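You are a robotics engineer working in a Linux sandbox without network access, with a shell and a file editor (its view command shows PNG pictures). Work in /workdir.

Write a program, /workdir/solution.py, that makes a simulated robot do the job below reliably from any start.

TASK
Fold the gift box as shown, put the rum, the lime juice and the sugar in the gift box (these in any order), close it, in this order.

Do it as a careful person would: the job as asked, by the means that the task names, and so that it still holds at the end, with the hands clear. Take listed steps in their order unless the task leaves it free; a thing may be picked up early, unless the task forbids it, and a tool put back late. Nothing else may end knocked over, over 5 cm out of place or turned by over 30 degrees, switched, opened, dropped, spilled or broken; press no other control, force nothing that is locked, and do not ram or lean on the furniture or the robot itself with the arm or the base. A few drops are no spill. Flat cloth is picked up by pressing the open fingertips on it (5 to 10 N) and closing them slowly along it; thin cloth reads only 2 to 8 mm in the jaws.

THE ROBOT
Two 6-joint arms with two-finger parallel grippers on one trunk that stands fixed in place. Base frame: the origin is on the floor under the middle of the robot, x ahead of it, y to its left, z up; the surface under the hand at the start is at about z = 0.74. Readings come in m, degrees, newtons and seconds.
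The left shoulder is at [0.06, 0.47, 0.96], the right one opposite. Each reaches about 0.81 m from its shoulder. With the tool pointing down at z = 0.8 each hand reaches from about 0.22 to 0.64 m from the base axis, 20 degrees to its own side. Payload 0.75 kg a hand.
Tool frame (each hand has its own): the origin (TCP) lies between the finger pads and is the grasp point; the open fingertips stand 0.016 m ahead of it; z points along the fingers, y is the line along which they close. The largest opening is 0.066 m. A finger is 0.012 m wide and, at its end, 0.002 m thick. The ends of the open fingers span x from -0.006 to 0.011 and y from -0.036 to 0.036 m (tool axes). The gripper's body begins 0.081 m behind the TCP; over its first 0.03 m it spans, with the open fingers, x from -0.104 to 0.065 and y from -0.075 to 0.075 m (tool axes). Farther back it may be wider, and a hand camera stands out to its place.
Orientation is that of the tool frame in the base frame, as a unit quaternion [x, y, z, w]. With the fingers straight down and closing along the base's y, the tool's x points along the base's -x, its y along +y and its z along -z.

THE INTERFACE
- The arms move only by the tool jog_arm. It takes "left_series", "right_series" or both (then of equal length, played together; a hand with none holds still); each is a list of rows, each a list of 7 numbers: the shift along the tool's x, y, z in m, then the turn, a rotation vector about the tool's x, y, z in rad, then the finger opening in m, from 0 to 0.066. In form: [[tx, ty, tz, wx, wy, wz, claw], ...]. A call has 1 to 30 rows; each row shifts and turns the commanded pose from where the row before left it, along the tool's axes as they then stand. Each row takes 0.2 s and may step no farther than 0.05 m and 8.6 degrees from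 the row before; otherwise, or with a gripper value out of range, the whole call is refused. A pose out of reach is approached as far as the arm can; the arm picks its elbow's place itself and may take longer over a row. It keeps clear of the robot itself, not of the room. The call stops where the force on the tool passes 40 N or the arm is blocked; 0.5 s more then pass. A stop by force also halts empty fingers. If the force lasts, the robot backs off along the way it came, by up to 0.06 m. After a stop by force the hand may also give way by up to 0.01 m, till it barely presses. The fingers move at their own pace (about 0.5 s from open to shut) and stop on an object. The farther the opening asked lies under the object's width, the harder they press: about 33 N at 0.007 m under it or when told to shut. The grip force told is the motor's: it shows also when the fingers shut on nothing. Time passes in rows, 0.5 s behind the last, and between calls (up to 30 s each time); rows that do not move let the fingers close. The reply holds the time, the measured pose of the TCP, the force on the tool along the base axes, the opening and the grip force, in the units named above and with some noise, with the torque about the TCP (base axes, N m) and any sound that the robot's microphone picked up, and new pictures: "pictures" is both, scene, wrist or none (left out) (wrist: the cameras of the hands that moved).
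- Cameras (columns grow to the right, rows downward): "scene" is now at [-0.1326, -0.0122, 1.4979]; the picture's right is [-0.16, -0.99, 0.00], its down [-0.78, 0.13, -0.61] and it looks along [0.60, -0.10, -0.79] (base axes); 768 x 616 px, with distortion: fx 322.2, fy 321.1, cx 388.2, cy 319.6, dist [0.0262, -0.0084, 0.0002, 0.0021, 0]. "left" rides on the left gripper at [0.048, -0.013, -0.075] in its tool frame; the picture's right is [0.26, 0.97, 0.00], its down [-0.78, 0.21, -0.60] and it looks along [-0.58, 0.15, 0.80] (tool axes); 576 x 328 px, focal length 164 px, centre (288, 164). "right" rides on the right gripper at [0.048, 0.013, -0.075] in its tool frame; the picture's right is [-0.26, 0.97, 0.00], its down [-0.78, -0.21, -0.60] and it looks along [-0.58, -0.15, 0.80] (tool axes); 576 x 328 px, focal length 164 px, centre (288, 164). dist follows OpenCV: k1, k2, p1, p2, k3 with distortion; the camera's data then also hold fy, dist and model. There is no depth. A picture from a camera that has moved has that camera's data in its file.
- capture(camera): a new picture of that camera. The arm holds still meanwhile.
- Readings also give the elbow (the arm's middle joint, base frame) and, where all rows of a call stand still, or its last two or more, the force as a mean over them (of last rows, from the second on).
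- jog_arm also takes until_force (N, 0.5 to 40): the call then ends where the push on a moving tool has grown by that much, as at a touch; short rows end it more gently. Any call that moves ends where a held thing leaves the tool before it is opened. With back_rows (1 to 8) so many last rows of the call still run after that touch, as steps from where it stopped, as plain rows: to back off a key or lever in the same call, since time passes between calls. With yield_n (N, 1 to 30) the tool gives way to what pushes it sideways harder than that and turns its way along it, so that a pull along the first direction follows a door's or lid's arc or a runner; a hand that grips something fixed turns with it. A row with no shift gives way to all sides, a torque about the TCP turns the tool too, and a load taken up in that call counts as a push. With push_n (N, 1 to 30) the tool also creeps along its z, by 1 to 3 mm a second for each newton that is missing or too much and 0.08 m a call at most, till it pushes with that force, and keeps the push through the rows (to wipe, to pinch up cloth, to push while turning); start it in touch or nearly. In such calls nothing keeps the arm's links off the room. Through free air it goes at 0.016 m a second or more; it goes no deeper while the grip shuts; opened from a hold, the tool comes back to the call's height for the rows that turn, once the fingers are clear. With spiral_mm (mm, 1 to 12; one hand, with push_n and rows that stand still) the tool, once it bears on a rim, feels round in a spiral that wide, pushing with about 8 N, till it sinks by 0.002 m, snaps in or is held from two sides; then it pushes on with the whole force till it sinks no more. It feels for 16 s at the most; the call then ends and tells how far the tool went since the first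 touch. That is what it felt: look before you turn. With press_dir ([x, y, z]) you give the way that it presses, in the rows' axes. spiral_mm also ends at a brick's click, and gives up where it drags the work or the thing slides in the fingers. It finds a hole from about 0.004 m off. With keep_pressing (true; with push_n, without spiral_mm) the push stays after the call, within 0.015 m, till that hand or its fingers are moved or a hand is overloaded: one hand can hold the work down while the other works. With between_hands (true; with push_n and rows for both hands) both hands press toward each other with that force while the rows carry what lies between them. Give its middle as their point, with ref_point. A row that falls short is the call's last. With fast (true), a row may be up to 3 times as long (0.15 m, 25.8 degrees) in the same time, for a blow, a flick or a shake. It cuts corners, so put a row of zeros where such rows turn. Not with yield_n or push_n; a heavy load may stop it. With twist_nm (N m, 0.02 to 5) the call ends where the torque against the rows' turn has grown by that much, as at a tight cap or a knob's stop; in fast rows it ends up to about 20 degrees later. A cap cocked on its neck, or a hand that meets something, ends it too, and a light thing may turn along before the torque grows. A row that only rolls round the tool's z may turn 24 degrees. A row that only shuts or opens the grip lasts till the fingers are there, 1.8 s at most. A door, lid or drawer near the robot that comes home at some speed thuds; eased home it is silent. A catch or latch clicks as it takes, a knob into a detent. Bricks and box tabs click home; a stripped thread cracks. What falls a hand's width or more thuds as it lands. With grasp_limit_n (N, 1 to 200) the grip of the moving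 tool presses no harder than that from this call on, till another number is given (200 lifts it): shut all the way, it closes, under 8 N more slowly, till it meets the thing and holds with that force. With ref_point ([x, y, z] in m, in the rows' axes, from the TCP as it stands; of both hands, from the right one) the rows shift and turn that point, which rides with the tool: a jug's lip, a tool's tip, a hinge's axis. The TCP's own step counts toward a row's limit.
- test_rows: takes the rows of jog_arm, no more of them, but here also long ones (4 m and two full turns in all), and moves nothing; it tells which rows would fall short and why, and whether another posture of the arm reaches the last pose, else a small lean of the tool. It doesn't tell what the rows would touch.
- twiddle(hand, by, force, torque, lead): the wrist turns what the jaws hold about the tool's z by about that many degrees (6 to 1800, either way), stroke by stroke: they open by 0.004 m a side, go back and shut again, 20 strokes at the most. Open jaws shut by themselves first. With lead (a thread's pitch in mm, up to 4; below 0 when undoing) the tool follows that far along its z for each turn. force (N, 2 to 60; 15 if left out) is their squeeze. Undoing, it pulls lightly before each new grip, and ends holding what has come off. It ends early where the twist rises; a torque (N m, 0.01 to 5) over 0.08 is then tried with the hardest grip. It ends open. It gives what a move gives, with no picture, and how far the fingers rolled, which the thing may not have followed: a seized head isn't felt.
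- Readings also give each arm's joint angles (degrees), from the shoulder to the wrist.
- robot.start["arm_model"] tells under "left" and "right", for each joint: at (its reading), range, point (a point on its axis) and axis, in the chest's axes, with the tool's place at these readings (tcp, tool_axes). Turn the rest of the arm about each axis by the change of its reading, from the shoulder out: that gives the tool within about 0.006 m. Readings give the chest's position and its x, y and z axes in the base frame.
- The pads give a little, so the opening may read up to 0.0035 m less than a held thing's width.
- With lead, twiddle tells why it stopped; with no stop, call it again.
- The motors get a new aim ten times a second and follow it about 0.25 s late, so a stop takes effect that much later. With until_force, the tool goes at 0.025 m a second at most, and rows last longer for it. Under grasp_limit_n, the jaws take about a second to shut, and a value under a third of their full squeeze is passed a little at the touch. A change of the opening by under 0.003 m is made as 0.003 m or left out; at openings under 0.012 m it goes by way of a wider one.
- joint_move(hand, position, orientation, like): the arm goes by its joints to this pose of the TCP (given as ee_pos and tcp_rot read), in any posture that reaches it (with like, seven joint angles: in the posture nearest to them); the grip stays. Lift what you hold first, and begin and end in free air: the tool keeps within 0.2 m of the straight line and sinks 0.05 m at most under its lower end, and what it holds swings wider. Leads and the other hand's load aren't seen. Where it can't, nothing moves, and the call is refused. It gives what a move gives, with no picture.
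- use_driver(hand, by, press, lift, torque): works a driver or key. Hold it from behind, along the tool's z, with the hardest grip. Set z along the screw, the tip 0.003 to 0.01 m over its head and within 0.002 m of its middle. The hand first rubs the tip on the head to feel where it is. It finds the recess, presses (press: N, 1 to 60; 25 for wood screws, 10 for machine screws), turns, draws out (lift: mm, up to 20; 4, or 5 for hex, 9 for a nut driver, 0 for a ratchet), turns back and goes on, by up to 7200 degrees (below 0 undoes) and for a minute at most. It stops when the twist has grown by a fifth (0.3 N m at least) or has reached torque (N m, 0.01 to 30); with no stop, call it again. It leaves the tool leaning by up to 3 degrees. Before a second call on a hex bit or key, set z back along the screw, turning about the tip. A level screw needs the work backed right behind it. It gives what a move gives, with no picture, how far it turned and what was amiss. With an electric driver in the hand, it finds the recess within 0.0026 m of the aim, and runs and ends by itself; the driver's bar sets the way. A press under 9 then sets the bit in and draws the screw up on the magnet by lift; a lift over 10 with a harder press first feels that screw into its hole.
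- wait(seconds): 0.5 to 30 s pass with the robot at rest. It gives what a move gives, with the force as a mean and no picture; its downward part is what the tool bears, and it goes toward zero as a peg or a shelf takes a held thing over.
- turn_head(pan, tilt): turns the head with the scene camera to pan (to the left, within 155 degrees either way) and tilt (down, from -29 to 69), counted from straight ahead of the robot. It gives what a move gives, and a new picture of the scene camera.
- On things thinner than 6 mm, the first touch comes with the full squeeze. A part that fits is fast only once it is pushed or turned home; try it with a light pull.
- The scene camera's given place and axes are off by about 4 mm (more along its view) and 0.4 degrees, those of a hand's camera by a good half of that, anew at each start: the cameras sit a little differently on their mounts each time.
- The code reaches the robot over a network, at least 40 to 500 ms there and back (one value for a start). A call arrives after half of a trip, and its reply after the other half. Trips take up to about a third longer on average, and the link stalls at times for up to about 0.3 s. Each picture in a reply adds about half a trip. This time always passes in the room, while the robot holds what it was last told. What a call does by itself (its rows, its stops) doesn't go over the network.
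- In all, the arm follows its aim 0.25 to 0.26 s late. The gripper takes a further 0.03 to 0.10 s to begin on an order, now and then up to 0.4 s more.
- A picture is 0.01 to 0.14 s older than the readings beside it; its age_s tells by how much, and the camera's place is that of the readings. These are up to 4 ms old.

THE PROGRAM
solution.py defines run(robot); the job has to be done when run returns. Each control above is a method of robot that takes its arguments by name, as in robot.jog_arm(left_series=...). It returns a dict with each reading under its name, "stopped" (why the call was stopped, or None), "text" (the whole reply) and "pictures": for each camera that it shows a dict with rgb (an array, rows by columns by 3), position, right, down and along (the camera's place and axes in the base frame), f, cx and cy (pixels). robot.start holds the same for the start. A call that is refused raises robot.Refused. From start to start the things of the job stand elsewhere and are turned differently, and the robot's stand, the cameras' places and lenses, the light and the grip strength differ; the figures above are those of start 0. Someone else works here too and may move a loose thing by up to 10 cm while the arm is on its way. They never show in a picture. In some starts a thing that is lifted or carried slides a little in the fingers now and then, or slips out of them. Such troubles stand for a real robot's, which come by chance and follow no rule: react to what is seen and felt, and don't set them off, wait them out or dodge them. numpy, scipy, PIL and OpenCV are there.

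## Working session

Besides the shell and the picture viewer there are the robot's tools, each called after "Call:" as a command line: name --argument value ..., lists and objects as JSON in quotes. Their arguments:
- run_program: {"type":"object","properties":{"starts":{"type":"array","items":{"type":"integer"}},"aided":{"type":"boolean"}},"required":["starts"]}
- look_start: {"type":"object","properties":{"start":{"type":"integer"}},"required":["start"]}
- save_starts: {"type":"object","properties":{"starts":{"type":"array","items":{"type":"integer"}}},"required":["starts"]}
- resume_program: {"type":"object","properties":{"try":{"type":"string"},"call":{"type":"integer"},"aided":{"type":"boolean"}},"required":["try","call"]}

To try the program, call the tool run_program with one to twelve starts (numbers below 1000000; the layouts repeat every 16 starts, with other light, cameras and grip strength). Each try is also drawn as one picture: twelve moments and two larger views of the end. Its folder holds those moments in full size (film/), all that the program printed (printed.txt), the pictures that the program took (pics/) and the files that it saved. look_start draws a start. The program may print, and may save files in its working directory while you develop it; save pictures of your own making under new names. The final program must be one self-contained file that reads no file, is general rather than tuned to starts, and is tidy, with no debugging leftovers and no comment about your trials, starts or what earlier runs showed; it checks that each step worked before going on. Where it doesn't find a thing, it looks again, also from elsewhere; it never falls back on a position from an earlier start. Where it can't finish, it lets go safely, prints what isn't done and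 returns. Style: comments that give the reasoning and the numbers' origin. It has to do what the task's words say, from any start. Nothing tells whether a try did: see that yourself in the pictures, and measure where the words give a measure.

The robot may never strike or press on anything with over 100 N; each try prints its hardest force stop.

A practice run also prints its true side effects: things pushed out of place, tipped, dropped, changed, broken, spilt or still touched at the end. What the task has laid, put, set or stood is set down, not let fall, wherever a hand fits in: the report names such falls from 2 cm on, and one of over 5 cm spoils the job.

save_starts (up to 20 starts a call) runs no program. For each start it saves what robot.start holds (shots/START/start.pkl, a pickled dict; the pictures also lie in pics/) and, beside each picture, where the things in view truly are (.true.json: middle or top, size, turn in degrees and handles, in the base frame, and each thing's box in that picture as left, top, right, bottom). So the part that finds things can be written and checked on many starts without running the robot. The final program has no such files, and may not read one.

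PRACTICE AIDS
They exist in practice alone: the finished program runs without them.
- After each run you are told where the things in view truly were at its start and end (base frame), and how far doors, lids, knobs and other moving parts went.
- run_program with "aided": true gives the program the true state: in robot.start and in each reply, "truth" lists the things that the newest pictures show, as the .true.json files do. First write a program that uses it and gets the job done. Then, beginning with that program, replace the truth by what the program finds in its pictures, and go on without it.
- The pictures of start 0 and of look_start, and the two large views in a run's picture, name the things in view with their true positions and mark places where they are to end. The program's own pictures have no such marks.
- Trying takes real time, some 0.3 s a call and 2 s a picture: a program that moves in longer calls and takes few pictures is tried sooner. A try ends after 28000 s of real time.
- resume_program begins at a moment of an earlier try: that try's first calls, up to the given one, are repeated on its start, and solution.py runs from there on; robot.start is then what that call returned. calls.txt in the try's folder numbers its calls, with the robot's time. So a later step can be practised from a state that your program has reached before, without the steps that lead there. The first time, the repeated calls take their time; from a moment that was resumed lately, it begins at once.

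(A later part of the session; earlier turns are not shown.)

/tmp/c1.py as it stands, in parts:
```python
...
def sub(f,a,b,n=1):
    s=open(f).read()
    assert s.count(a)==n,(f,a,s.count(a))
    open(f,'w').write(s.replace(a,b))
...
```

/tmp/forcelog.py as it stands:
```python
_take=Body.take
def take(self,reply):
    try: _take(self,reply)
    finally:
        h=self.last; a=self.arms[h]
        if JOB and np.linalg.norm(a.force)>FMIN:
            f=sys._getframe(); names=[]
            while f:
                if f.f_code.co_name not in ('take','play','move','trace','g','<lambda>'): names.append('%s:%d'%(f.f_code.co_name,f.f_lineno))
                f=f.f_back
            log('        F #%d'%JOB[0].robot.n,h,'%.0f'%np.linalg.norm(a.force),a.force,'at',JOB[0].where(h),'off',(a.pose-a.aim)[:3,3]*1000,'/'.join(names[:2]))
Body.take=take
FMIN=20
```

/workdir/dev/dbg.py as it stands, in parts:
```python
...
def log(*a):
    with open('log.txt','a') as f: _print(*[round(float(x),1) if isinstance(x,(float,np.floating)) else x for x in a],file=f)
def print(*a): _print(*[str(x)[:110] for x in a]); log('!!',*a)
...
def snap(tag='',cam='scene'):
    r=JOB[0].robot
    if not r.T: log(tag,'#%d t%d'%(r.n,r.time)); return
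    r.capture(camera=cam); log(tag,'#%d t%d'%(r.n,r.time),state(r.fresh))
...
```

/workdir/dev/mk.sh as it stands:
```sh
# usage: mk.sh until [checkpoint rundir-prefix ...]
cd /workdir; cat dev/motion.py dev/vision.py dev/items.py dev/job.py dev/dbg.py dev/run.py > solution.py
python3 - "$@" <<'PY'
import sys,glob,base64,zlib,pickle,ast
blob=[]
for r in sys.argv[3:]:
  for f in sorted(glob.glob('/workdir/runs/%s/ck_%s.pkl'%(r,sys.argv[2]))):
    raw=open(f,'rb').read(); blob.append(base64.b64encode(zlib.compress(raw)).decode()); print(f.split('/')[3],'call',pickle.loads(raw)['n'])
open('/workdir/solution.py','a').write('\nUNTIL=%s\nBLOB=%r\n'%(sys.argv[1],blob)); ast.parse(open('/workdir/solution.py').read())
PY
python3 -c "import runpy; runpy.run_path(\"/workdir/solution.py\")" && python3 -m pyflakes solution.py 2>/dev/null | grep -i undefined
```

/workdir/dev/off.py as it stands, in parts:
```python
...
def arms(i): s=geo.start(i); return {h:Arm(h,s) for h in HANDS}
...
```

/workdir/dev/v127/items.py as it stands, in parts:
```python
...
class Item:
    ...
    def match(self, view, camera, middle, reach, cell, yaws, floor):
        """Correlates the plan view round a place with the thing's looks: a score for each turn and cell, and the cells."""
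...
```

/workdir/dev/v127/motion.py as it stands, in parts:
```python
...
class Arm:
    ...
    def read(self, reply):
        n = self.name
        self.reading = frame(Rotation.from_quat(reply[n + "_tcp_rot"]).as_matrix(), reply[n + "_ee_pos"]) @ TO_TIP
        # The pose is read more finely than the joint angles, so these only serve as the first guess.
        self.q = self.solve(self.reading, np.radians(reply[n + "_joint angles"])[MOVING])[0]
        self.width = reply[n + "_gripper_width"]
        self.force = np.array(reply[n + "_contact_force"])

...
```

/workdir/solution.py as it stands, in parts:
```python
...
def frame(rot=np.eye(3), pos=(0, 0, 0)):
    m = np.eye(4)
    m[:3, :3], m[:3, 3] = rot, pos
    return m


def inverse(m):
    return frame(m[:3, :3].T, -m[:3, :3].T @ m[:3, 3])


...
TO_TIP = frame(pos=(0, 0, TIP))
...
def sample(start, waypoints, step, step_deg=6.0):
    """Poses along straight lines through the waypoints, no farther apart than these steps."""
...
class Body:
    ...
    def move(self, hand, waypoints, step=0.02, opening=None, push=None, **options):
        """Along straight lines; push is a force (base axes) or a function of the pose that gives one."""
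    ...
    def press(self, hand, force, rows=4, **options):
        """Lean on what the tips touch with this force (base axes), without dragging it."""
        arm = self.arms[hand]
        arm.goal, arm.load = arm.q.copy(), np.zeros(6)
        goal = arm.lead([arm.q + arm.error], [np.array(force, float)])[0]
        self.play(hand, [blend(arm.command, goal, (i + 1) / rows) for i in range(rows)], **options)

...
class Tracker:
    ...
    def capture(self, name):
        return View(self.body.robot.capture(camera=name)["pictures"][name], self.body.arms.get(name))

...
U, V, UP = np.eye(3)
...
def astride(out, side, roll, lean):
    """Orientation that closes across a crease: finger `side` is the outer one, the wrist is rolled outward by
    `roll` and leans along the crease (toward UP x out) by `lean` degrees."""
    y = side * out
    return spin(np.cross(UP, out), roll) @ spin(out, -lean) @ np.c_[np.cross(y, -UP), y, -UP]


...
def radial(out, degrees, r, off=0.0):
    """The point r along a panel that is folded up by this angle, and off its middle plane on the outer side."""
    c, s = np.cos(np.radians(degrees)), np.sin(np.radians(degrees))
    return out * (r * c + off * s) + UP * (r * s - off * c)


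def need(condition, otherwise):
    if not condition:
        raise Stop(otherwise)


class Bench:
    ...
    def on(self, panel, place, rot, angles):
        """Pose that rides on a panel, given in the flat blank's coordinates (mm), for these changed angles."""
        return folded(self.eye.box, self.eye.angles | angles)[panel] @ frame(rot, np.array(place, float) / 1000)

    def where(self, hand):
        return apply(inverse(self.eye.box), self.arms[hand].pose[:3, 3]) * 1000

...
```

Call:
run_program --starts '[347]' --aided true

```text
start 347: the program ran to its end; ended at 698 s after 369 calls; force stops 0; side effects: none; picture: runs/128_start347/film.png
truly, at the start (base frame, m): gift box middle [0.338, 0.08, 0.741], turned 161.0 degrees; rum middle [0.363, 0.434, 0.751], turned -108.0 degrees; gift box inside top [0.337, 0.078, 0.743], turned 161.0 degrees; lime juice middle [0.547, -0.469, 0.75], turned -152.0 degrees; sugar middle [0.403, -0.423, 0.751], turned -164.0 degrees; gift box left lid wing middle [0.36, -0.187, 0.741], turned to 0.0 degrees (shut 90.0, open 0.0); gift box left back ear middle [0.409, -0.074, 0.741], turned to 0.0 degrees (shut 90.0, open 0.0); gift box lid flap middle [0.223, -0.255, 0.741], turned to 0.0 degrees (shut 90.0, open 0.0); gift box lid middle [0.259, -0.148, 0.741], turned to 0.0 degrees (shut 90.0, open 0.0); gift box right side middle [0.226, 0.118, 0.741], turned to 0.0 degrees (shut 90.0, open 0.0); gift box right back ear middle [0.186, 0.002, 0.741], turned to 0.0 degrees (shut 90.0, open 0.0); gift box back wall middle [0.298, -0.037, 0.741], turned to -0.0 degrees (shut 90.0, open 0.0); gift box right front ear middle [0.266, 0.234, 0.741], turned to -0.0 degrees (shut 90.0, open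 0.0); gift box front wall middle [0.378, 0.197, 0.741], turned to -0.0 degrees (shut 90.0, open 0.0); gift box wall top middle [0.387, 0.225, 0.741], turned to -0.0 degrees (shut 90.0, open 0.0); gift box left side middle [0.449, 0.042, 0.741], turned to 0.0 degrees (shut 90.0, open 0.0)
truly, at the end (base frame, m): gift box middle [0.365, 0.073, 0.741], turned -180.0 degrees; rum middle [0.367, 0.416, 0.751], turned -109.0 degrees; gift box inside top [0.365, 0.071, 0.743], turned -180.0 degrees; lime juice middle [0.547, -0.469, 0.75], turned -152.0 degrees; sugar middle [0.41, -0.478, 0.751], turned -162.0 degrees; gift box wall top middle [0.365, 0.166, 0.795], turned to 79.9 degrees (shut 90.0, open 0.0); gift box inner wall middle [0.365, 0.162, 0.77], turned to 99.2 degrees (shut 90.0, open 0.0); gift box front wall middle [0.365, 0.17, 0.768], turned to 89.6 degrees (shut 90.0, open 0.0); gift box left side middle [0.456, 0.073, 0.768], turned to 91.4 degrees (shut 90.0, open 0.0); gift box right side middle [0.274, 0.073, 0.768], turned to 89.7 degrees (shut 90.0, open 0.0); gift box left back ear middle [0.428, -0.028, 0.767], turned to 74.3 degrees (shut 90.0, open 0.0); gift box right back ear middle [0.302, -0.028, 0.768], turned to 74.5 degrees (shut 90.0, open 0.0); gift box back wall middle [0.366, -0.051, 0.742], turned to 0.0 degrees (shut 90.0, open 0.0); gift box lid flap middle [0.366, -0.282, 0.742], turned to 0.3 degrees (shut 90.0, open 0.0); gift box lid middle [0.366, -0.169, 0.742], turned to -0.0 degrees (shut 90.0, open 0.0); gift box left lid wing middle [0.474, -0.172, 0.742], turned to 0.2 degrees (shut 90.0, open 0.0)
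truly, parts that move: gift box left lid wing turns from 90 (shut) to 0 (open) degrees: 0 at the start, 0 to 0.3 on the way, 0.2 at the end; gift box left back ear turns from 90 (shut) to 0 (open) degrees: 0 at the start, -77.2 to 144.2 on the way, 74.3 at the end; gift box lid flap turns from 90 (shut) to 0 (open) degrees: 0 at the start, 0 to 0.4 on the way, 0.3 at the end; gift box lid turns from 90 (shut) to 0 (open) degrees: 0 at the start, -0.5 to 0.1 on the way, -0 at the end; gift box right side turns from 90 (shut) to 0 (open) degrees: 0 at the start, 0 to 161.6 on the way, 89.7 at the end; gift box right back ear turns from 90 (shut) to 0 (open) degrees: 0 at the start, -78.9 to 143 on the way, 74.5 at the end; gift box back wall turns from 90 (shut) to 0 (open) degrees: -0 at the start, -1 to 0.9 on the way, 0 at the end; gift box right front ear turns from 90 (shut) to 0 (open) degrees: -0 at the start, -78.9 to 165 on the way, 90.8 at the end
```

```bash
cd /workdir && cp dev/final_v127.py solution.py && md5sum solution.py && sed -n '/== 7/,$p' runs/128_start347/log.txt | cut -c1-210
```

```text
7885cf21d02003e462bbe69377af4391  solution.py
== 7 fold the front wall
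      look #319 scene 375 376 0.7 True err [ 1.6 -4.3] -0.3 | box(364 78 742 y1 t0) | est/true nS 87/92
   after slide  #320 t630 
      look #322 right 68 81 1.5 True err [ 4.8 -5. ] -0.9 |  | est/true nS 89/92
      width right 1.8
      look #328 left 106 107 0.7 True err [ 2.  -8.1] -0.8 | nS90 box(368 79 742 y1 t0) | est/true 
      tipped #331 t650 nS82 box(368 75 757 y0 t7) rum(364 433 751 y-108 t0)
      tipped #332 t650 box(368 75 757 y0 t8)
         [ 15.6 221.1   7.4] [-92.3 -13.   64.5]
      under #334 t653 box(367 73 758 y-1 t8) rum(367 416 751 y-109 t0)
      under #335 t653 
         [ 16.4 203.5   7.1] [-93.7 -14.   65.9]
        F #337 right 20 [ 5.  10.1 16.6] at [-94.9 -14.9  36.5] off [-0.1 -0.6 -1.7] press:316/lift_front:1296
      lifted #340 t664 FW76 WT19 IW7 nS90 box(366 72 741 y-1 t0)
      way (84, 92, 22, 0) #342 t666 FW87 WT17
         [11.9 88.2 88.4] [-7.   6.6  2.3]
      way (70, 86, 22, 22) #344 t667 FW91 WT30 IW12
         [12.9 80.  82.7] [-2.9  5.5  6.3]
      way (61, 74, 22, 54) #346 t669 WT50
         [11.8 82.9 66.6] [ 2.1 -3.1  8.8]
      way (57, 60, 22, 52) #348 t671 FW89 WT74
         [11.6 78.8 51.5] [-4.6  3.6  5.9]
      way (58, 47, 18, 46) #350 t673 WT88 IW18
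         [11.9 78.  41.1] [-7.   5.   5.1]
      way (62, 35, 10, 38, 7) #352 t675 WT97 IW33
         [11.6 80.4 31.8] [-5.6  5.5  6.4]
      way (68, 24, 4, 32, 14) #354 t676 IW48 box(365 72 741 y-1 t0)
         [11.9 82.  23.6] [-6.6  2.9  5.4]
      way (74, 18, 0, 28, 20) #356 t678 IW61 fFE91
         [10.8 86.2 18.5] [-6.7  3.1  5.3]
      shut #358 t680 WT90 IW72 box(365 73 741 y0 t0)
      lifted #360 t681 WT70 IW110
      width left 9.8
      width left 9.8
      SOUND 361 click, click
      low #362 t683 WT80 IW100
      REACH 363 right hand out of reach, approached as far as the arm can row 1 (row 1: the arm can't take that pose from this posture; short by 0.0 m and 4.0 degrees)
   end #369 t697 
```

```bash
cd /workdir && cat > /tmp/probe.py <<'E'
import numpy as np
def run(robot):
    s=robot.start
    print('left',np.round(s['left_ee_pos'],4),'w',s['left_gripper_width'],'F',s['left_contact_force'])
    for cam in ('left','scene'):
        r=robot.capture(camera=cam); t=r['truth']
        if isinstance(t,dict): t=t['things']
        print(cam,{x['name'].replace('gift box ',''):(round(x['now']) if 'now' in x else np.round(x['centre'],3).tolist()) for x in t if any(k in x['name'] for k in ('front wall','wall top','inner wall','rum')) or x['name']=='gift box'})
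E
cp /tmp/probe.py solution.py
```

```text
(no output)
```

Call:
resume_program --try "127_start347" --call 324 --aided true

```text
start 347: the program ran to its end; ended at 681 s after 2 calls; force stops 0; side effects: kit box inner is still touched; kit box right side is still touched; picture: runs/129_start347/film.png
truly, at the start (base frame, m): gift box middle [0.338, 0.08, 0.741], turned 161.0 degrees; rum middle [0.363, 0.434, 0.751], turned -108.0 degrees; gift box inside top [0.337, 0.078, 0.743], turned 161.0 degrees; lime juice middle [0.547, -0.469, 0.75], turned -152.0 degrees; sugar middle [0.403, -0.423, 0.751], turned -164.0 degrees; gift box left lid wing middle [0.36, -0.187, 0.741], turned to 0.0 degrees (shut 90.0, open 0.0); gift box left back ear middle [0.409, -0.074, 0.741], turned to 0.0 degrees (shut 90.0, open 0.0); gift box lid flap middle [0.223, -0.255, 0.741], turned to 0.0 degrees (shut 90.0, open 0.0); gift box lid middle [0.259, -0.148, 0.741], turned to 0.0 degrees (shut 90.0, open 0.0); gift box right side middle [0.226, 0.118, 0.741], turned to 0.0 degrees (shut 90.0, open 0.0); gift box right back ear middle [0.186, 0.002, 0.741], turned to 0.0 degrees (shut 90.0, open 0.0); gift box back wall middle [0.298, -0.037, 0.741], turned to -0.0 degrees (shut 90.0, open 0.0); gift box right front ear middle [0.266, 0.234, 0.741], turned to -0.0 degrees (shut 90.0, open 0.0); gift box front wall middle [0.378, 0.197, 0.741], turned to -0.0 degrees (shut 90.0, open 0.0); gift box wall top middle [0.387, 0.225, 0.741], turned to -0.0 degrees (shut 90.0, open 0.0); gift box left side middle [0.449, 0.042, 0.741], turned to 0.0 degrees (shut 90.0, open 0.0)
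truly, at the end (base frame, m): gift box middle [0.363, 0.073, 0.741], turned -179.0 degrees; rum middle [0.367, 0.416, 0.751], turned -108.0 degrees; gift box inside top [0.363, 0.071, 0.743], turned -179.0 degrees; lime juice middle [0.547, -0.469, 0.75], turned -152.0 degrees; gift box right side middle [0.272, 0.072, 0.768], turned to 90.7 degrees (shut 90.0, open 0.0); gift box inner wall middle [0.362, 0.173, 0.813], turned to 14.5 degrees (shut 90.0, open 0.0); gift box wall top middle [0.361, 0.193, 0.791], turned to 58.4 degrees (shut 90.0, open 0.0); gift box front wall middle [0.361, 0.182, 0.765], turned to 62.0 degrees (shut 90.0, open 0.0); gift box right back ear middle [0.301, -0.029, 0.768], turned to 74.4 degrees (shut 90.0, open 0.0); gift box left front ear middle [0.424, 0.168, 0.768], turned to 87.9 degrees (shut 90.0, open 0.0); gift box right front ear middle [0.3, 0.166, 0.768], turned to 88.4 degrees (shut 90.0, open 0.0); gift box left side middle [0.454, 0.074, 0.768], turned to 89.8 degrees (shut 90.0, open 0.0); gift box back wall middle [0.364, -0.05, 0.741], turned to 0.1 degrees (shut 90.0, open 0.0); gift box left back ear middle [0.427, -0.027, 0.768], turned to 74.9 degrees (shut 90.0, open 0.0); gift box right lid wing middle [0.258, -0.173, 0.742], turned to 0.2 degrees (shut 90.0, open 0.0); gift box lid middle [0.366, -0.168, 0.742], turned to -0.1 degrees (shut 90.0, open 0.0)
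truly, parts that move: gift box left lid wing turns from 90 (shut) to 0 (open) degrees: 0 at the start, 0 to 0.3 on the way, 0.2 at the end; gift box left back ear turns from 90 (shut) to 0 (open) degrees: 0 at the start, -76.8 to 143.6 on the way, 74.9 at the end; gift box lid flap turns from 90 (shut) to 0 (open) degrees: 0 at the start, 0 to 0.5 on the way, 0.3 at the end; gift box lid turns from 90 (shut) to 0 (open) degrees: 0 at the start, -0.8 to 0.1 on the way, -0.1 at the end; gift box right side turns from 90 (shut) to 0 (open) degrees: 0 at the start, 0 to 161.5 on the way, 90.7 at the end; gift box right back ear turns from 90 (shut) to 0 (open) degrees: 0 at the start, -78.9 to 142.9 on the way, 74.4 at the end; gift box back wall turns from 90 (shut) to 0 (open) degrees: -0 at the start, -1.4 to 1 on the way, 0.1 at the end; gift box right front ear turns from 90 (shut) to 0 (open) degrees: -0 at the start, -78.8 to 162.7 on the way, 88.4 at the end
left [0.3711 0.1666 0.8373] w 0.0 F [-6.6, 7.4, 2.1]
left {'gift box': [0.363, 0.073, 0.741], 'rum': [0.367, 0.416, 0.751], 'inner wall': 15, 'wall top': 58, 'front wall': 62}
scene {'gift box': [0.363, 0.073, 0.741], 'rum': [0.367, 0.416, 0.751], 'inner wall': 15, 'wall top': 58, 'front wall': 62}
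```

Call:
resume_program --try "127_start347" --call 327 --aided true

```text
start 347: the program ran to its end; ended at 686 s after 2 calls; force stops 0; side effects: kit box front is still touched; kit box inner is still touched; kit box right side is still touched; picture: runs/130_start347/film.png
truly, at the start (base frame, m): gift box middle [0.338, 0.08, 0.741], turned 161.0 degrees; rum middle [0.363, 0.434, 0.751], turned -108.0 degrees; gift box inside top [0.337, 0.078, 0.743], turned 161.0 degrees; lime juice middle [0.547, -0.469, 0.75], turned -152.0 degrees; sugar middle [0.403, -0.423, 0.751], turned -164.0 degrees; gift box left lid wing middle [0.36, -0.187, 0.741], turned to 0.0 degrees (shut 90.0, open 0.0); gift box left back ear middle [0.409, -0.074, 0.741], turned to 0.0 degrees (shut 90.0, open 0.0); gift box lid flap middle [0.223, -0.255, 0.741], turned to 0.0 degrees (shut 90.0, open 0.0); gift box lid middle [0.259, -0.148, 0.741], turned to 0.0 degrees (shut 90.0, open 0.0); gift box right side middle [0.226, 0.118, 0.741], turned to 0.0 degrees (shut 90.0, open 0.0); gift box right back ear middle [0.186, 0.002, 0.741], turned to 0.0 degrees (shut 90.0, open 0.0); gift box back wall middle [0.298, -0.037, 0.741], turned to -0.0 degrees (shut 90.0, open 0.0); gift box right front ear middle [0.266, 0.234, 0.741], turned to -0.0 degrees (shut 90.0, open 0.0); gift box front wall middle [0.378, 0.197, 0.741], turned to -0.0 degrees (shut 90.0, open 0.0); gift box wall top middle [0.387, 0.225, 0.741], turned to -0.0 degrees (shut 90.0, open 0.0); gift box left side middle [0.449, 0.042, 0.741], turned to 0.0 degrees (shut 90.0, open 0.0)
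truly, at the end (base frame, m): gift box middle [0.363, 0.073, 0.741], turned -179.0 degrees; rum middle [0.367, 0.416, 0.751], turned -108.0 degrees; gift box inside top [0.363, 0.071, 0.743], turned -179.0 degrees; lime juice middle [0.547, -0.469, 0.75], turned -152.0 degrees; gift box inner wall middle [0.362, 0.139, 0.807], turned to 10.4 degrees (shut 90.0, open 0.0); gift box wall top middle [0.362, 0.166, 0.796], turned to 58.0 degrees (shut 90.0, open 0.0); gift box right side middle [0.272, 0.072, 0.768], turned to 90.4 degrees (shut 90.0, open 0.0); gift box front wall middle [0.362, 0.169, 0.768], turned to 90.5 degrees (shut 90.0, open 0.0); gift box right back ear middle [0.301, -0.029, 0.768], turned to 74.4 degrees (shut 90.0, open 0.0); gift box left side middle [0.454, 0.074, 0.768], turned to 89.7 degrees (shut 90.0, open 0.0); gift box back wall middle [0.364, -0.05, 0.741], turned to 0.1 degrees (shut 90.0, open 0.0); gift box left back ear middle [0.427, -0.027, 0.768], turned to 74.9 degrees (shut 90.0, open 0.0); gift box right lid wing middle [0.258, -0.173, 0.742], turned to 0.2 degrees (shut 90.0, open 0.0); gift box lid middle [0.366, -0.168, 0.742], turned to -0.1 degrees (shut 90.0, open 0.0); gift box left lid wing middle [0.474, -0.17, 0.742], turned to 0.2 degrees (shut 90.0, open 0.0); gift box lid flap middle [0.367, -0.282, 0.742], turned to 0.3 degrees (shut 90.0, open 0.0)
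truly, parts that move: gift box left lid wing turns from 90 (shut) to 0 (open) degrees: 0 at the start, 0 to 0.2 on the way, 0.2 at the end; gift box left back ear turns from 90 (shut) to 0 (open) degrees: 0 at the start, 0 to 74.9 on the way, 74.9 at the end; gift box lid flap turns from 90 (shut) to 0 (open) degrees: 0 at the start, 0 to 0.3 on the way, 0.3 at the end; gift box lid turns from 90 (shut) to 0 (open) degrees: 0 at the start, -0.1 to 0 on the way, -0.1 at the end; gift box right side turns from 90 (shut) to 0 (open) degrees: 0 at the start, 0 to 90.7 on the way, 90.4 at the end; gift box right back ear turns from 90 (shut) to 0 (open) degrees: 0 at the start, 0 to 74.4 on the way, 74.4 at the end; gift box back wall turns from 90 (shut) to 0 (open) degrees: -0 at the start, -0 to 0.1 on the way, 0.1 at the end; gift box right front ear turns from 90 (shut) to 0 (open) degrees: -0 at the start, -0 to 90 on the way, 90 at the end
left [0.3705 0.1512 0.8151] w 0.0504 F [-12.6, 7.9, 24.9]
left {'gift box': [0.363, 0.073, 0.741], 'rum': [0.367, 0.416, 0.751], 'inner wall': 10, 'wall top': 58, 'front wall': 90}
scene {'gift box': [0.363, 0.073, 0.741], 'rum': [0.367, 0.416, 0.751], 'inner wall': 10, 'wall top': 58, 'front wall': 90}
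```

```bash
cd /workdir && cp dev/final_v127.py solution.py; ls -d runs/129* runs/13*; for d in runs/129* runs/13*; do ls $d/pics; done
```

```text
runs/129_start347
runs/130_start347
376_left.json
376_left.png
377_scene.json
377_scene.png
380_left.json
380_left.png
381_scene.json
381_scene.png
```

```bash
cd /workdir && python3 - <<'E'
from PIL import Image, ImageDraw
import glob
fs=['runs/129_start347/pics/376_left.png','runs/129_start347/pics/377_scene.png','runs/130_start347/pics/380_left.png','runs/130_start347/pics/381_scene.png']
W=Image.new('RGB',(576*2,328*2))
for i,f in enumerate(fs):
    im=Image.open(f).convert('RGB')
    if 'scene' in f: im=im.crop((240,240,440,354)).resize((576,328),Image.LANCZOS)
    ImageDraw.Draw(im).text((4,4),f[5:],fill=(255,0,0))
    W.paste(im,(i%2*576,i//2*328))
W.save('/tmp/o347b.png')
E
grep -n "def in_the_way" -A12 solution.py
```

```text
1747:    def in_the_way(self, item, pose):
1748-        """Whether the blank or the hands would meet a thing that lies here while the box is folded."""
1749-        corners = apply(pose, item.corners)
1750-        # The stretch of table that the blank (0.59 m long) and the hands at its ends take up at the work places.
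1751-        if ((corners[:, 0] < 0.575) & (corners[:, 1] > -0.41) & (corners[:, 1] < 0.385)).any():
1752-            return True
1753-        # The blank's outline with 15 mm to spare, on its way there.
1754-        for s in np.linspace(0, 1, 6):
1755-            u, v, _ = apply(inverse(blend(self.eye.box, self.first_place(), s)), corners).T * 1000
1756-            if ((np.abs(u) < 160) & (v > -395) & (v < 225)).any() and s > 0:
1757-                return True
1758-        return False
1759-
```

View /tmp/o347b.png

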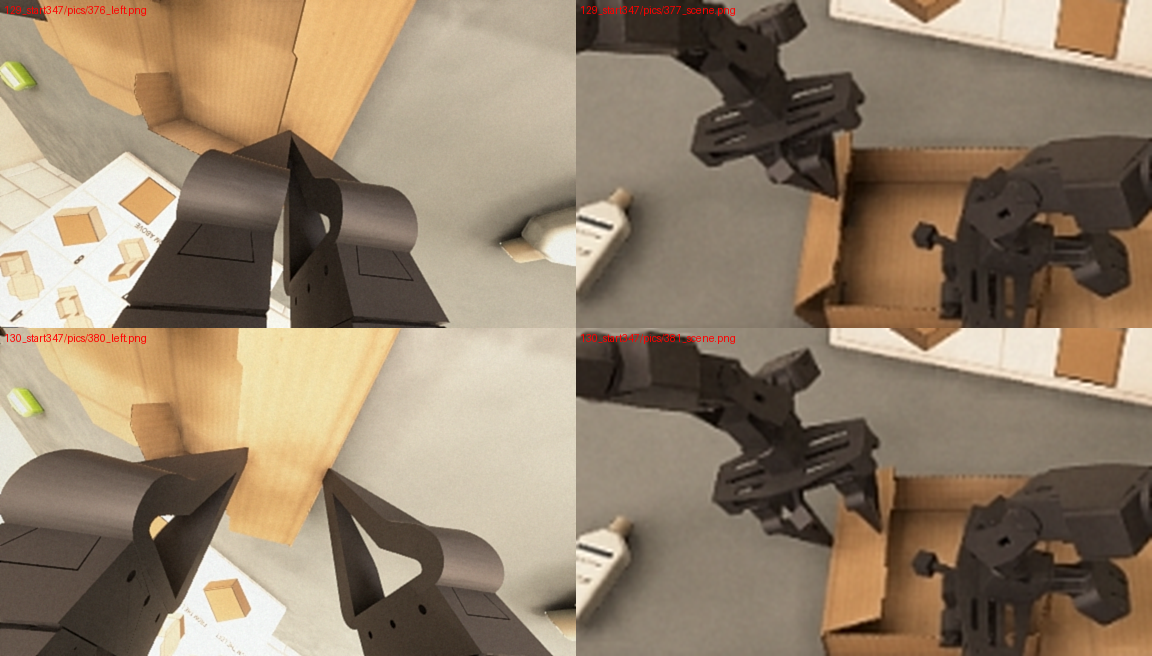

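```bash
cd /workdir && cat > /tmp/probe2.py <<'E'

def run(robot):
    def pose(v, z, roll, opening=0.0, lean=0.0):
        rot = astride(V, 1, roll, -lean)
        return frame(rot, (np.array([12, v, z]) + rot[:, 1] * opening / 2) / 1000)
    last, width = pose(84, 92, 22, 0), 0.0
    for place in (*WAY, (58, 47, 18, 46), (62, 35, 10, 38, 7), (68, 24, 4, 32, 14), (74, 18, 0, 28, 20)):
        poses, rows = sample(last, [pose(*place)], 0.004), []
        for p, o in zip(poses, np.linspace(width, place[3] / 1000, len(poses) + 1)[1:]):
            step = inverse(last @ inverse(TO_TIP)) @ (p @ inverse(TO_TIP)); last = p
            rows.append(np.r_[step[:3, 3], Rotation.from_matrix(step[:3, :3]).as_rotvec(), o].tolist())
        width = place[3] / 1000
        r = robot.jog_arm(left_series=rows, grasp_limit_n=200)
        t = robot.capture(camera='scene')['truth']
        if isinstance(t, dict): t = t['things']
        a = {x['name']: round(x['now']) for x in t if 'now' in x}
        print(place, 'F', r['left_contact_force'], [a.get('gift box ' + k) for k in ('front wall', 'wall top', 'inner wall')], str(r['stopped'])[:60])
        if r['stopped']: break
E
mk(){ sed '/^def run(robot)/,$d' dev/final_v127.py > $2; cat /tmp/probe2.py >> $2; echo "WAY=$1" >> $2; }
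mk "(70,86,22,22),(61,74,22,54),(57,60,22,52)" /tmp/p_old.py; mk "(70,86,22,38),(61,74,22,65),(57,60,22,60)" /tmp/p_new.py; cp /tmp/p_old.py solution.py; python3 -c "import runpy; runpy.run_path('/workdir/solution.py')"
```

```text
(no output)
```

Call:
resume_program --try "127_start347" --call 324 --aided true

```text
start 347: the program ran to its end; ended at 687 s after 8 calls; force stops 1, the hardest at 40 N; side effects: kit box front is still touched; kit box roll is still touched; kit box inner is still touched; kit box right side is still touched; picture: runs/131_start347/film.png
truly, at the start (base frame, m): gift box middle [0.338, 0.08, 0.741], turned 161.0 degrees; rum middle [0.363, 0.434, 0.751], turned -108.0 degrees; gift box inside top [0.337, 0.078, 0.743], turned 161.0 degrees; lime juice middle [0.547, -0.469, 0.75], turned -152.0 degrees; sugar middle [0.403, -0.423, 0.751], turned -164.0 degrees; gift box left lid wing middle [0.36, -0.187, 0.741], turned to 0.0 degrees (shut 90.0, open 0.0); gift box left back ear middle [0.409, -0.074, 0.741], turned to 0.0 degrees (shut 90.0, open 0.0); gift box lid flap middle [0.223, -0.255, 0.741], turned to 0.0 degrees (shut 90.0, open 0.0); gift box lid middle [0.259, -0.148, 0.741], turned to 0.0 degrees (shut 90.0, open 0.0); gift box right side middle [0.226, 0.118, 0.741], turned to 0.0 degrees (shut 90.0, open 0.0); gift box right back ear middle [0.186, 0.002, 0.741], turned to 0.0 degrees (shut 90.0, open 0.0); gift box back wall middle [0.298, -0.037, 0.741], turned to -0.0 degrees (shut 90.0, open 0.0); gift box right front ear middle [0.266, 0.234, 0.741], turned to -0.0 degrees (shut 90.0, open 0.0); gift box front wall middle [0.378, 0.197, 0.741], turned to -0.0 degrees (shut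 90.0, open 0.0); gift box wall top middle [0.387, 0.225, 0.741], turned to -0.0 degrees (shut 90.0, open 0.0); gift box left side middle [0.449, 0.042, 0.741], turned to 0.0 degrees (shut 90.0, open 0.0)
truly, at the end (base frame, m): gift box middle [0.363, 0.073, 0.741], turned -179.0 degrees; rum middle [0.367, 0.416, 0.751], turned -108.0 degrees; gift box inside top [0.363, 0.071, 0.743], turned -179.0 degrees; lime juice middle [0.547, -0.469, 0.75], turned -152.0 degrees; gift box inner wall middle [0.363, 0.138, 0.806], turned to 10.1 degrees (shut 90.0, open 0.0); gift box right side middle [0.272, 0.072, 0.768], turned to 90.4 degrees (shut 90.0, open 0.0); gift box wall top middle [0.362, 0.166, 0.796], turned to 61.6 degrees (shut 90.0, open 0.0); gift box front wall middle [0.362, 0.169, 0.768], turned to 90.5 degrees (shut 90.0, open 0.0); gift box right back ear middle [0.301, -0.029, 0.768], turned to 74.4 degrees (shut 90.0, open 0.0); gift box left side middle [0.455, 0.074, 0.768], turned to 89.7 degrees (shut 90.0, open 0.0); gift box back wall middle [0.364, -0.05, 0.741], turned to 0.0 degrees (shut 90.0, open 0.0); gift box left back ear middle [0.427, -0.027, 0.768], turned to 74.9 degrees (shut 90.0, open 0.0); gift box right lid wing middle [0.258, -0.173, 0.742], turned to 0.2 degrees (shut 90.0, open 0.0); gift box lid middle [0.366, -0.168, 0.741], turned to -0.0 degrees (shut 90.0, open 0.0); gift box left lid wing middle [0.473, -0.171, 0.742], turned to 0.2 degrees (shut 90.0, open 0.0); gift box lid flap middle [0.367, -0.282, 0.742], turned to 0.3 degrees (shut 90.0, open 0.0)
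truly, parts that move: gift box left lid wing turns from 90 (shut) to 0 (open) degrees: 0 at the start, 0 to 0.2 on the way, 0.2 at the end; gift box left back ear turns from 90 (shut) to 0 (open) degrees: 0 at the start, 0 to 74.9 on the way, 74.9 at the end; gift box lid flap turns from 90 (shut) to 0 (open) degrees: 0 at the start, 0 to 0.3 on the way, 0.3 at the end; gift box lid turns from 90 (shut) to 0 (open) degrees: 0 at the start, -0.1 to 0 on the way, -0 at the end; gift box right side turns from 90 (shut) to 0 (open) degrees: 0 at the start, 0 to 90.7 on the way, 90.4 at the end; gift box right back ear turns from 90 (shut) to 0 (open) degrees: 0 at the start, 0 to 74.4 on the way, 74.4 at the end; gift box back wall turns from 90 (shut) to 0 (open) degrees: -0 at the start, -0 to 0.1 on the way, 0 at the end; gift box right front ear turns from 90 (shut) to 0 (open) degrees: -0 at the start, -0 to 88.7 on the way, 88.7 at the end
(70, 86, 22, 22) F [-5.5, 5.4, 3.6] [70, 65, 14] None
(61, 74, 22, 54) F [0.1, -0.5, 6.9] [74, 74, 14] None
(57, 60, 22, 52) F [-12.0, 9.7, 32.7] [82, 67, 12] None
(58, 47, 18, 46) F [2.7, -2.1, 4.5] [90, 62, 10] stopped in row 3 (left hand): the force on the tool passed i
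```

```bash
cd /workdir && cp /tmp/p_new.py solution.py
```

```text
(no output)
```

Call:
resume_program --try "127_start347" --call 324 --aided true

```text
start 347: the program ran to its end; ended at 692 s after 14 calls; force stops 0; side effects: kit box inner is still touched; kit box right side is still touched; picture: runs/132_start347/film.png
truly, at the start (base frame, m): gift box middle [0.338, 0.08, 0.741], turned 161.0 degrees; rum middle [0.363, 0.434, 0.751], turned -108.0 degrees; gift box inside top [0.337, 0.078, 0.743], turned 161.0 degrees; lime juice middle [0.547, -0.469, 0.75], turned -152.0 degrees; sugar middle [0.403, -0.423, 0.751], turned -164.0 degrees; gift box left lid wing middle [0.36, -0.187, 0.741], turned to 0.0 degrees (shut 90.0, open 0.0); gift box left back ear middle [0.409, -0.074, 0.741], turned to 0.0 degrees (shut 90.0, open 0.0); gift box lid flap middle [0.223, -0.255, 0.741], turned to 0.0 degrees (shut 90.0, open 0.0); gift box lid middle [0.259, -0.148, 0.741], turned to 0.0 degrees (shut 90.0, open 0.0); gift box right side middle [0.226, 0.118, 0.741], turned to 0.0 degrees (shut 90.0, open 0.0); gift box right back ear middle [0.186, 0.002, 0.741], turned to 0.0 degrees (shut 90.0, open 0.0); gift box back wall middle [0.298, -0.037, 0.741], turned to -0.0 degrees (shut 90.0, open 0.0); gift box right front ear middle [0.266, 0.234, 0.741], turned to -0.0 degrees (shut 90.0, open 0.0); gift box front wall middle [0.378, 0.197, 0.741], turned to -0.0 degrees (shut 90.0, open 0.0); gift box wall top middle [0.387, 0.225, 0.741], turned to -0.0 degrees (shut 90.0, open 0.0); gift box left side middle [0.449, 0.042, 0.741], turned to 0.0 degrees (shut 90.0, open 0.0)
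truly, at the end (base frame, m): gift box middle [0.363, 0.073, 0.741], turned -179.0 degrees; rum middle [0.367, 0.416, 0.751], turned -108.0 degrees; gift box inside top [0.363, 0.071, 0.743], turned -179.0 degrees; lime juice middle [0.547, -0.469, 0.75], turned -152.0 degrees; gift box inner wall middle [0.362, 0.149, 0.785], turned to 125.5 degrees (shut 90.0, open 0.0); gift box wall top middle [0.362, 0.17, 0.798], turned to 4.1 degrees (shut 90.0, open 0.0); gift box right side middle [0.272, 0.072, 0.768], turned to 92.1 degrees (shut 90.0, open 0.0); gift box right back ear middle [0.302, -0.029, 0.767], turned to 74.4 degrees (shut 90.0, open 0.0); gift box left side middle [0.454, 0.074, 0.768], turned to 90.5 degrees (shut 90.0, open 0.0); gift box back wall middle [0.364, -0.05, 0.741], turned to 0.0 degrees (shut 90.0, open 0.0); gift box left back ear middle [0.427, -0.027, 0.768], turned to 74.8 degrees (shut 90.0, open 0.0); gift box right lid wing middle [0.258, -0.173, 0.742], turned to 0.2 degrees (shut 90.0, open 0.0); gift box lid middle [0.366, -0.168, 0.741], turned to -0.0 degrees (shut 90.0, open 0.0); gift box left lid wing middle [0.474, -0.171, 0.742], turned to 0.2 degrees (shut 90.0, open 0.0); gift box lid flap middle [0.367, -0.282, 0.742], turned to 0.3 degrees (shut 90.0, open 0.0); leaflet middle [0.746, -0.006, 0.873], turned -104.0 degrees
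truly, parts that move: gift box left lid wing turns from 90 (shut) to 0 (open) degrees: 0 at the start, 0 to 0.2 on the way, 0.2 at the end; gift box left back ear turns from 90 (shut) to 0 (open) degrees: 0 at the start, 0 to 74.9 on the way, 74.8 at the end; gift box lid flap turns from 90 (shut) to 0 (open) degrees: 0 at the start, 0 to 0.3 on the way, 0.3 at the end; gift box lid turns from 90 (shut) to 0 (open) degrees: 0 at the start, -0.1 to 0 on the way, -0 at the end; gift box right side turns from 90 (shut) to 0 (open) degrees: 0 at the start, 0 to 92.2 on the way, 92.1 at the end; gift box right back ear turns from 90 (shut) to 0 (open) degrees: 0 at the start, 0 to 74.4 on the way, 74.4 at the end; gift box back wall turns from 90 (shut) to 0 (open) degrees: -0 at the start, -0 to 0.1 on the way, 0 at the end; gift box right front ear turns from 90 (shut) to 0 (open) degrees: -0 at the start, -0 to 88.9 on the way, 88.9 at the end
(70, 86, 22, 38) F [0.7, -0.7, 5.8] [74, 58, 14] None
(61, 74, 22, 65) F [1.3, -1.1, 5.2] [73, 74, 14] None
(57, 60, 22, 60) F [-3.7, 5.7, 9.4] [68, 93, 15] None
(58, 47, 18, 46) F [-4.5, 5.6, 12.5] [76, 63, 55] None
(62, 35, 10, 38, 7) F [-10.3, 10.4, 19.7] [83, 20, 104] None
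(68, 24, 4, 32, 14) F [-10.0, 11.2, 24.9] [87, 4, 121] None
(74, 18, 0, 28, 20) F [-10.1, 8.3, 28.7] [89, 4, 126] None
```

Call:
resume_program --try "127_start347" --call 352 --aided true

```text
start 347: the program ran to its end; ended at 741 s after 8 calls; force stops 2, the hardest at 41 N; side effects: kit box inner is still touched; kit box right side is still touched; picture: runs/133_start347/film.png
truly, at the start (base frame, m): gift box middle [0.338, 0.08, 0.741], turned 161.0 degrees; rum middle [0.363, 0.434, 0.751], turned -108.0 degrees; gift box inside top [0.337, 0.078, 0.743], turned 161.0 degrees; lime juice middle [0.547, -0.469, 0.75], turned -152.0 degrees; sugar middle [0.403, -0.423, 0.751], turned -164.0 degrees; gift box left lid wing middle [0.36, -0.187, 0.741], turned to 0.0 degrees (shut 90.0, open 0.0); gift box left back ear middle [0.409, -0.074, 0.741], turned to 0.0 degrees (shut 90.0, open 0.0); gift box lid flap middle [0.223, -0.255, 0.741], turned to 0.0 degrees (shut 90.0, open 0.0); gift box lid middle [0.259, -0.148, 0.741], turned to 0.0 degrees (shut 90.0, open 0.0); gift box right side middle [0.226, 0.118, 0.741], turned to 0.0 degrees (shut 90.0, open 0.0); gift box right back ear middle [0.186, 0.002, 0.741], turned to 0.0 degrees (shut 90.0, open 0.0); gift box back wall middle [0.298, -0.037, 0.741], turned to -0.0 degrees (shut 90.0, open 0.0); gift box right front ear middle [0.266, 0.234, 0.741], turned to -0.0 degrees (shut 90.0, open 0.0); gift box front wall middle [0.378, 0.197, 0.741], turned to -0.0 degrees (shut 90.0, open 0.0); gift box wall top middle [0.387, 0.225, 0.741], turned to -0.0 degrees (shut 90.0, open 0.0); gift box left side middle [0.449, 0.042, 0.741], turned to 0.0 degrees (shut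 90.0, open 0.0)
truly, at the end (base frame, m): gift box middle [0.364, 0.069, 0.741], turned 179.0 degrees; rum middle [0.367, 0.416, 0.751], turned -108.0 degrees; gift box inside top [0.364, 0.068, 0.743], turned 179.0 degrees; lime juice middle [0.547, -0.469, 0.75], turned -152.0 degrees; gift box inner wall middle [0.366, 0.16, 0.795], turned to 6.0 degrees (shut 90.0, open 0.0); gift box right side middle [0.273, 0.071, 0.768], turned to 90.2 degrees (shut 90.0, open 0.0); gift box wall top middle [0.366, 0.189, 0.789], turned to 101.8 degrees (shut 90.0, open 0.0); gift box front wall middle [0.366, 0.179, 0.765], turned to 60.8 degrees (shut 90.0, open 0.0); gift box right back ear middle [0.299, -0.03, 0.768], turned to 74.4 degrees (shut 90.0, open 0.0); gift box left side middle [0.456, 0.068, 0.768], turned to 89.5 degrees (shut 90.0, open 0.0); gift box back wall middle [0.362, -0.054, 0.742], turned to 0.0 degrees (shut 90.0, open 0.0); gift box left back ear middle [0.426, -0.033, 0.768], turned to 74.8 degrees (shut 90.0, open 0.0); gift box right lid wing middle [0.252, -0.173, 0.742], turned to 0.2 degrees (shut 90.0, open 0.0); gift box lid middle [0.36, -0.172, 0.742], turned to -0.0 degrees (shut 90.0, open 0.0); gift box left lid wing middle [0.467, -0.177, 0.742], turned to 0.2 degrees (shut 90.0, open 0.0); gift box lid flap middle [0.357, -0.285, 0.742], turned to 0.3 degrees (shut 90.0, open 0.0)
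truly, parts that move: gift box left lid wing turns from 90 (shut) to 0 (open) degrees: 0 at the start, 0 to 0.2 on the way, 0.2 at the end; gift box left back ear turns from 90 (shut) to 0 (open) degrees: 0 at the start, 0 to 74.9 on the way, 74.8 at the end; gift box lid flap turns from 90 (shut) to 0 (open) degrees: 0 at the start, 0 to 0.3 on the way, 0.3 at the end; gift box lid turns from 90 (shut) to 0 (open) degrees: 0 at the start, -0.1 to 0 on the way, -0 at the end; gift box right side turns from 90 (shut) to 0 (open) degrees: 0 at the start, 0 to 90.7 on the way, 90.2 at the end; gift box right back ear turns from 90 (shut) to 0 (open) degrees: 0 at the start, 0 to 74.4 on the way, 74.4 at the end; gift box back wall turns from 90 (shut) to 0 (open) degrees: -0 at the start, -0 to 0.2 on the way, 0 at the end; gift box right front ear turns from 90 (shut) to 0 (open) degrees: -0 at the start, -0 to 95 on the way, 89.1 at the end
(70, 86, 22, 38) F [1.0, -0.6, 4.6] [82, 54, 9] None
(61, 74, 22, 65) F [0.1, 2.0, 11.1] [58, 82, 9] None
(57, 60, 22, 60) F [-10.7, 14.1, 30.1] [60, 105, 3] None
(58, 47, 18, 46) F [5.8, -2.7, 4.2] [61, 102, 6] stopped in row 3 (left hand): the force on the tool passed i
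```

```bash
cd /workdir && cp dev/final_v127.py solution.py
```

```text
(no output)
```

```bash
cd /workdir && grep -n "def lift_front" -A58 dev/job.py | cut -c1-140; ls -d runs/1[12]*/ck_7.pkl | tr '\n' ' '; python3 - <<'E'
import glob,re,ast,numpy as np,collections
D=collections.defaultdict(list)
for f in glob.glob('/workdir/runs/1[012]*/log.txt')+glob.glob('/workdir/runs/09*/log.txt'):
    L=open(f).read().split('\n')
    for i,l in enumerate(L):
        m=re.match(r'\s+way (\(.*?\))',l)
        if m:
            p=ast.literal_eval(m[1]); n=re.findall(r'-?\d+\.?\d*',L[i+1])
            if len(n)==6: D[p].append(float(n[2])-(p[1]-p[3]/2*np.sin(np.radians(p[2]))))
for p,v in D.items(): print(p,len(v),np.round(np.percentile(v,[0,50,90,98,100]),1))
E
```

```text
429:    def lift_front(self):
430-        """Raises the straight front wall by its end, 111 mm from the crease; gives the way on for the left hand."""
431-        body, pose = self.body, self.front_pose
432-        overlap = lambda a: np.interp(a, [10, 60, 90], [8, 13, 20])
433-        tip = lambda a: np.array([0, 96.7, 1.5]) + radial(V, a, 111, 4) - overlap(a) * radial(V, max(a, 72), 1)
434-        held = self.take_near_side()
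435-        self.over("left", pose(228, 35, 35), 0, 125)
436-        body.move("left", [pose(228, 35, 35)], 0.012)
437-        self.look("left")
438-        start = self.eye.angles["front wall"]
439-        if start < 20:
440-            # Lifted by its side, the blank lets a fingertip under the wall's end.
441-            body.move("left", [pose(222, 4, 42)], 0.008)
442-            body.move("right", [lifted(held, 30)], 0.006)
443-            snap("      tipped", "left"); snap("      tipped"); log('        ', self.where("left"), self.where("right"))
444-            body.move("left", [pose(212, 3, 42), pose(200, 5, 42)], 0.003, push=self.force(-2.5 * V))
445-            snap("      under", "left"); snap("      under"); log('        ', self.where("left"), self.where("right"))
446-            body.move("right", [held], 0.005)
447-        body.press("right", -8 * UP)
448-        angles = np.arange(max(10, start - 25), 91, 2.5)
449-        body.trace("left", [pose(*tip(a)[1:], np.interp(a, [10, 50, 90], [42, 35, 22])) for a in angles],
450-                   [self.force(-np.interp(a, [20, 50], [4, 1.5]) * V) for a in angles])
451-        snap("      lifted")
452-        return (84, 92, 22, 0), (70, 86, 22, 22), (61, 74, 22, 54), (57, 60, 22, 52)
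453-
454-    def catch_front(self):
455-        """Comes down astride a front wall that has sprung half open; gives the way on for the left hand."""
456-        self.take_near_side()
457-        self.body.press("right", -8 * UP)
458-        self.over("left", self.front_pose(90, 100, 35, 66), 66, 100)
459-        self.look("left")
460-        return (90, 78, 35, 66), (80, 72, 35, 60), (62, 60, 25, 52)
461-
462-    def fold_front(self):
463-        """Raises the front wall and rolls its inner half over the ears, till both tabs click into the floor.
464-
465-        The outer finger keeps the wall upright while the inner one leads the inner wall down and back."""
466-        body, pose, creases = self.body, self.front_pose, ("front wall", "wall top", "inner wall")
467-        stages = (5, 5, 0), (50, 0, 0), (50, 35, 3), (50, 55, 38), (52, 34, 72), (90, 76, 103)
468-        self.states = [dict(zip(creases, angles)) for angles in stages]
469-        self.slide(self.work_place())
470-        if self.eye.angles["front wall"] < 75:
471-            body.clicks = 0
472-        way = self.lift_front() if self.eye.angles["inner wall"] < 35 else self.catch_front()
473-        self.eye.expect(6, dict(zip(creases, (52, 34, 72))))
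474-        # Stations of front_pose along the arc of the inner wall's end.
475-        for place in (*way, (58, 47, 18, 46), (62, 35, 10, 38, 7), (68, 24, 4, 32, 14), (74, 18, 0, 28, 20)):
476-            body.move("left", [pose(*place)], 0.004, opening=place[3] / 1000, gradually=True, grasp_limit_n=200)
477-            snap('      way %s'%(place,)); log('        ', self.where("left"), self.arms["left"].force)
478-        # The tabs scrape over the floor and jam there, unless the inner finger lifts the wall a little as it pushes.
479-        for _ in range(3):
480-            body.grip("left", 0, 4, grasp_limit_n=200)
481-            snap('      shut', "left")
482-            body.move("left", [pose(86, self.where("left")[2] + 5, 8, 12, 20)] * 4)
483-            snap('      lifted', "left")
484-            if self.holds("left", 6, 10):
485-                break
486-            body.grip("left", 0.027)
487-            body.move("left", [pose(78, 10, 0, 27, 20)], 0.004)
runs/122_start321/ck_7.pkl runs/128_start347/ck_7.pkl (84, 92, 22, 0) 28 [-4.  -2.  -0.7  0.6  1.5]
(70, 86, 22, 22) 28 [-0.1  1.4  2.3  2.8  3. ]
(61, 74, 22, 54) 28 [-0.1  3.5  4.1  4.2  4.2]
(57, 60, 22, 52) 28 [-0.9  1.7  2.8  4.   4.9]
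(58, 47, 18, 46) 31 [-1.   1.7  2.9  3.9  5. ]
(62, 35, 10, 38, 7) 65 [-5.8  0.5  2.7  4.2  5.1]
(68, 24, 4, 32, 14) 65 [-3.   0.1  3.7  8.3  9. ]
(74, 18, 0, 28, 20) 65 [-1.1  0.6  7.9 11.  11.7]
(90, 78, 35, 66) 3 [-1.1 -0.8 -0.5 -0.4 -0.4]
(80, 72, 35, 60) 3 [-0.6 -0.5  0.5  0.8  0.8]
(62, 60, 25, 52) 3 [-1.  -0.6 -0.2 -0.1 -0.1]
```

```bash
cd /workdir && python3 - <<'E'
exec(open('/tmp/c1.py').read())
sub(J,'''        """Raises the straight front wall by its end, 111 mm from the crease; gives the way on for the left hand."""
        body, pose = self.body, self.front_pose
        overlap = lambda a: np.interp(a, [10, 60, 90], [8, 13, 20])
        tip = lambda a: np.array([0, 96.7, 1.5]) + radial(V, a, 111, 4) - overlap(a) * radial(V, max(a, 72), 1)
        held''','''        """Raises the front wall by its end, 111 mm from the crease; gives the way on for the left hand."""
        body, pose, crease = self.body, self.front_pose, np.array([0, 96.7, 1.5])
        held''')
sub(J,'''        start = self.eye.angles["front wall"]
        if start < 20:
''','''        start, bend = self.eye.angles["front wall"], self.eye.angles["wall top"] + self.eye.angles["inner wall"]
        if start < 20:
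''')
sub(J,'''            body.move("right", [held], 0.005)
        body.press("right", -8 * UP)
        angles = np.arange(max(10, start - 25), 91, 2.5)
''','''            body.move("right", [held], 0.005)
            overlap = lambda a: np.interp(a, [10, 60, 90], [8, 13, 20])
            tip = lambda a: crease + radial(V, a, 111, 4) - overlap(a) * radial(V, max(a, 72), 1)
        else:
            # A bent wall buckles before the fingertip slides on it, so that meets it where it is to stay:
            # 40 mm beyond the ridge, which is the radius of the way on.
            tip = lambda a: crease + radial(V, a, 53) + radial(V, a + bend, 40, 4)
        body.press("right", -8 * UP)
        angles = [a for a in np.arange(max(10, start - 25), 91, 2.5) if tip(a)[1] > 86]
''')
sub(J,'''            snap('      way %s'%(place,)); log('        ', self.where("left"), self.arms["left"].force)
''','''            snap('      way %s'%(place,)); log('        ', self.where("left"), self.arms["left"].force)
            log('') if FORCE.get(self.attempt) != place[1] else need(False, "forced")
            # Down to the ridge the hand trails by 5 mm at most, unless the outer finger has landed on a buckled wall.
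            trail = (self.arms["left"].pose - self.arms["left"].aim)[2, 3]
            need(place[1] < 40 or trail < 0.008, "the front wall has buckled")
''')
E
sh dev/mk.sh 7; cat /tmp/forcelog.py >> solution.py; echo "FORCE={0:74,1:60}" >> solution.py; python3 -c "import runpy; runpy.run_path('/workdir/solution.py')"
```

```text
(no output)
```

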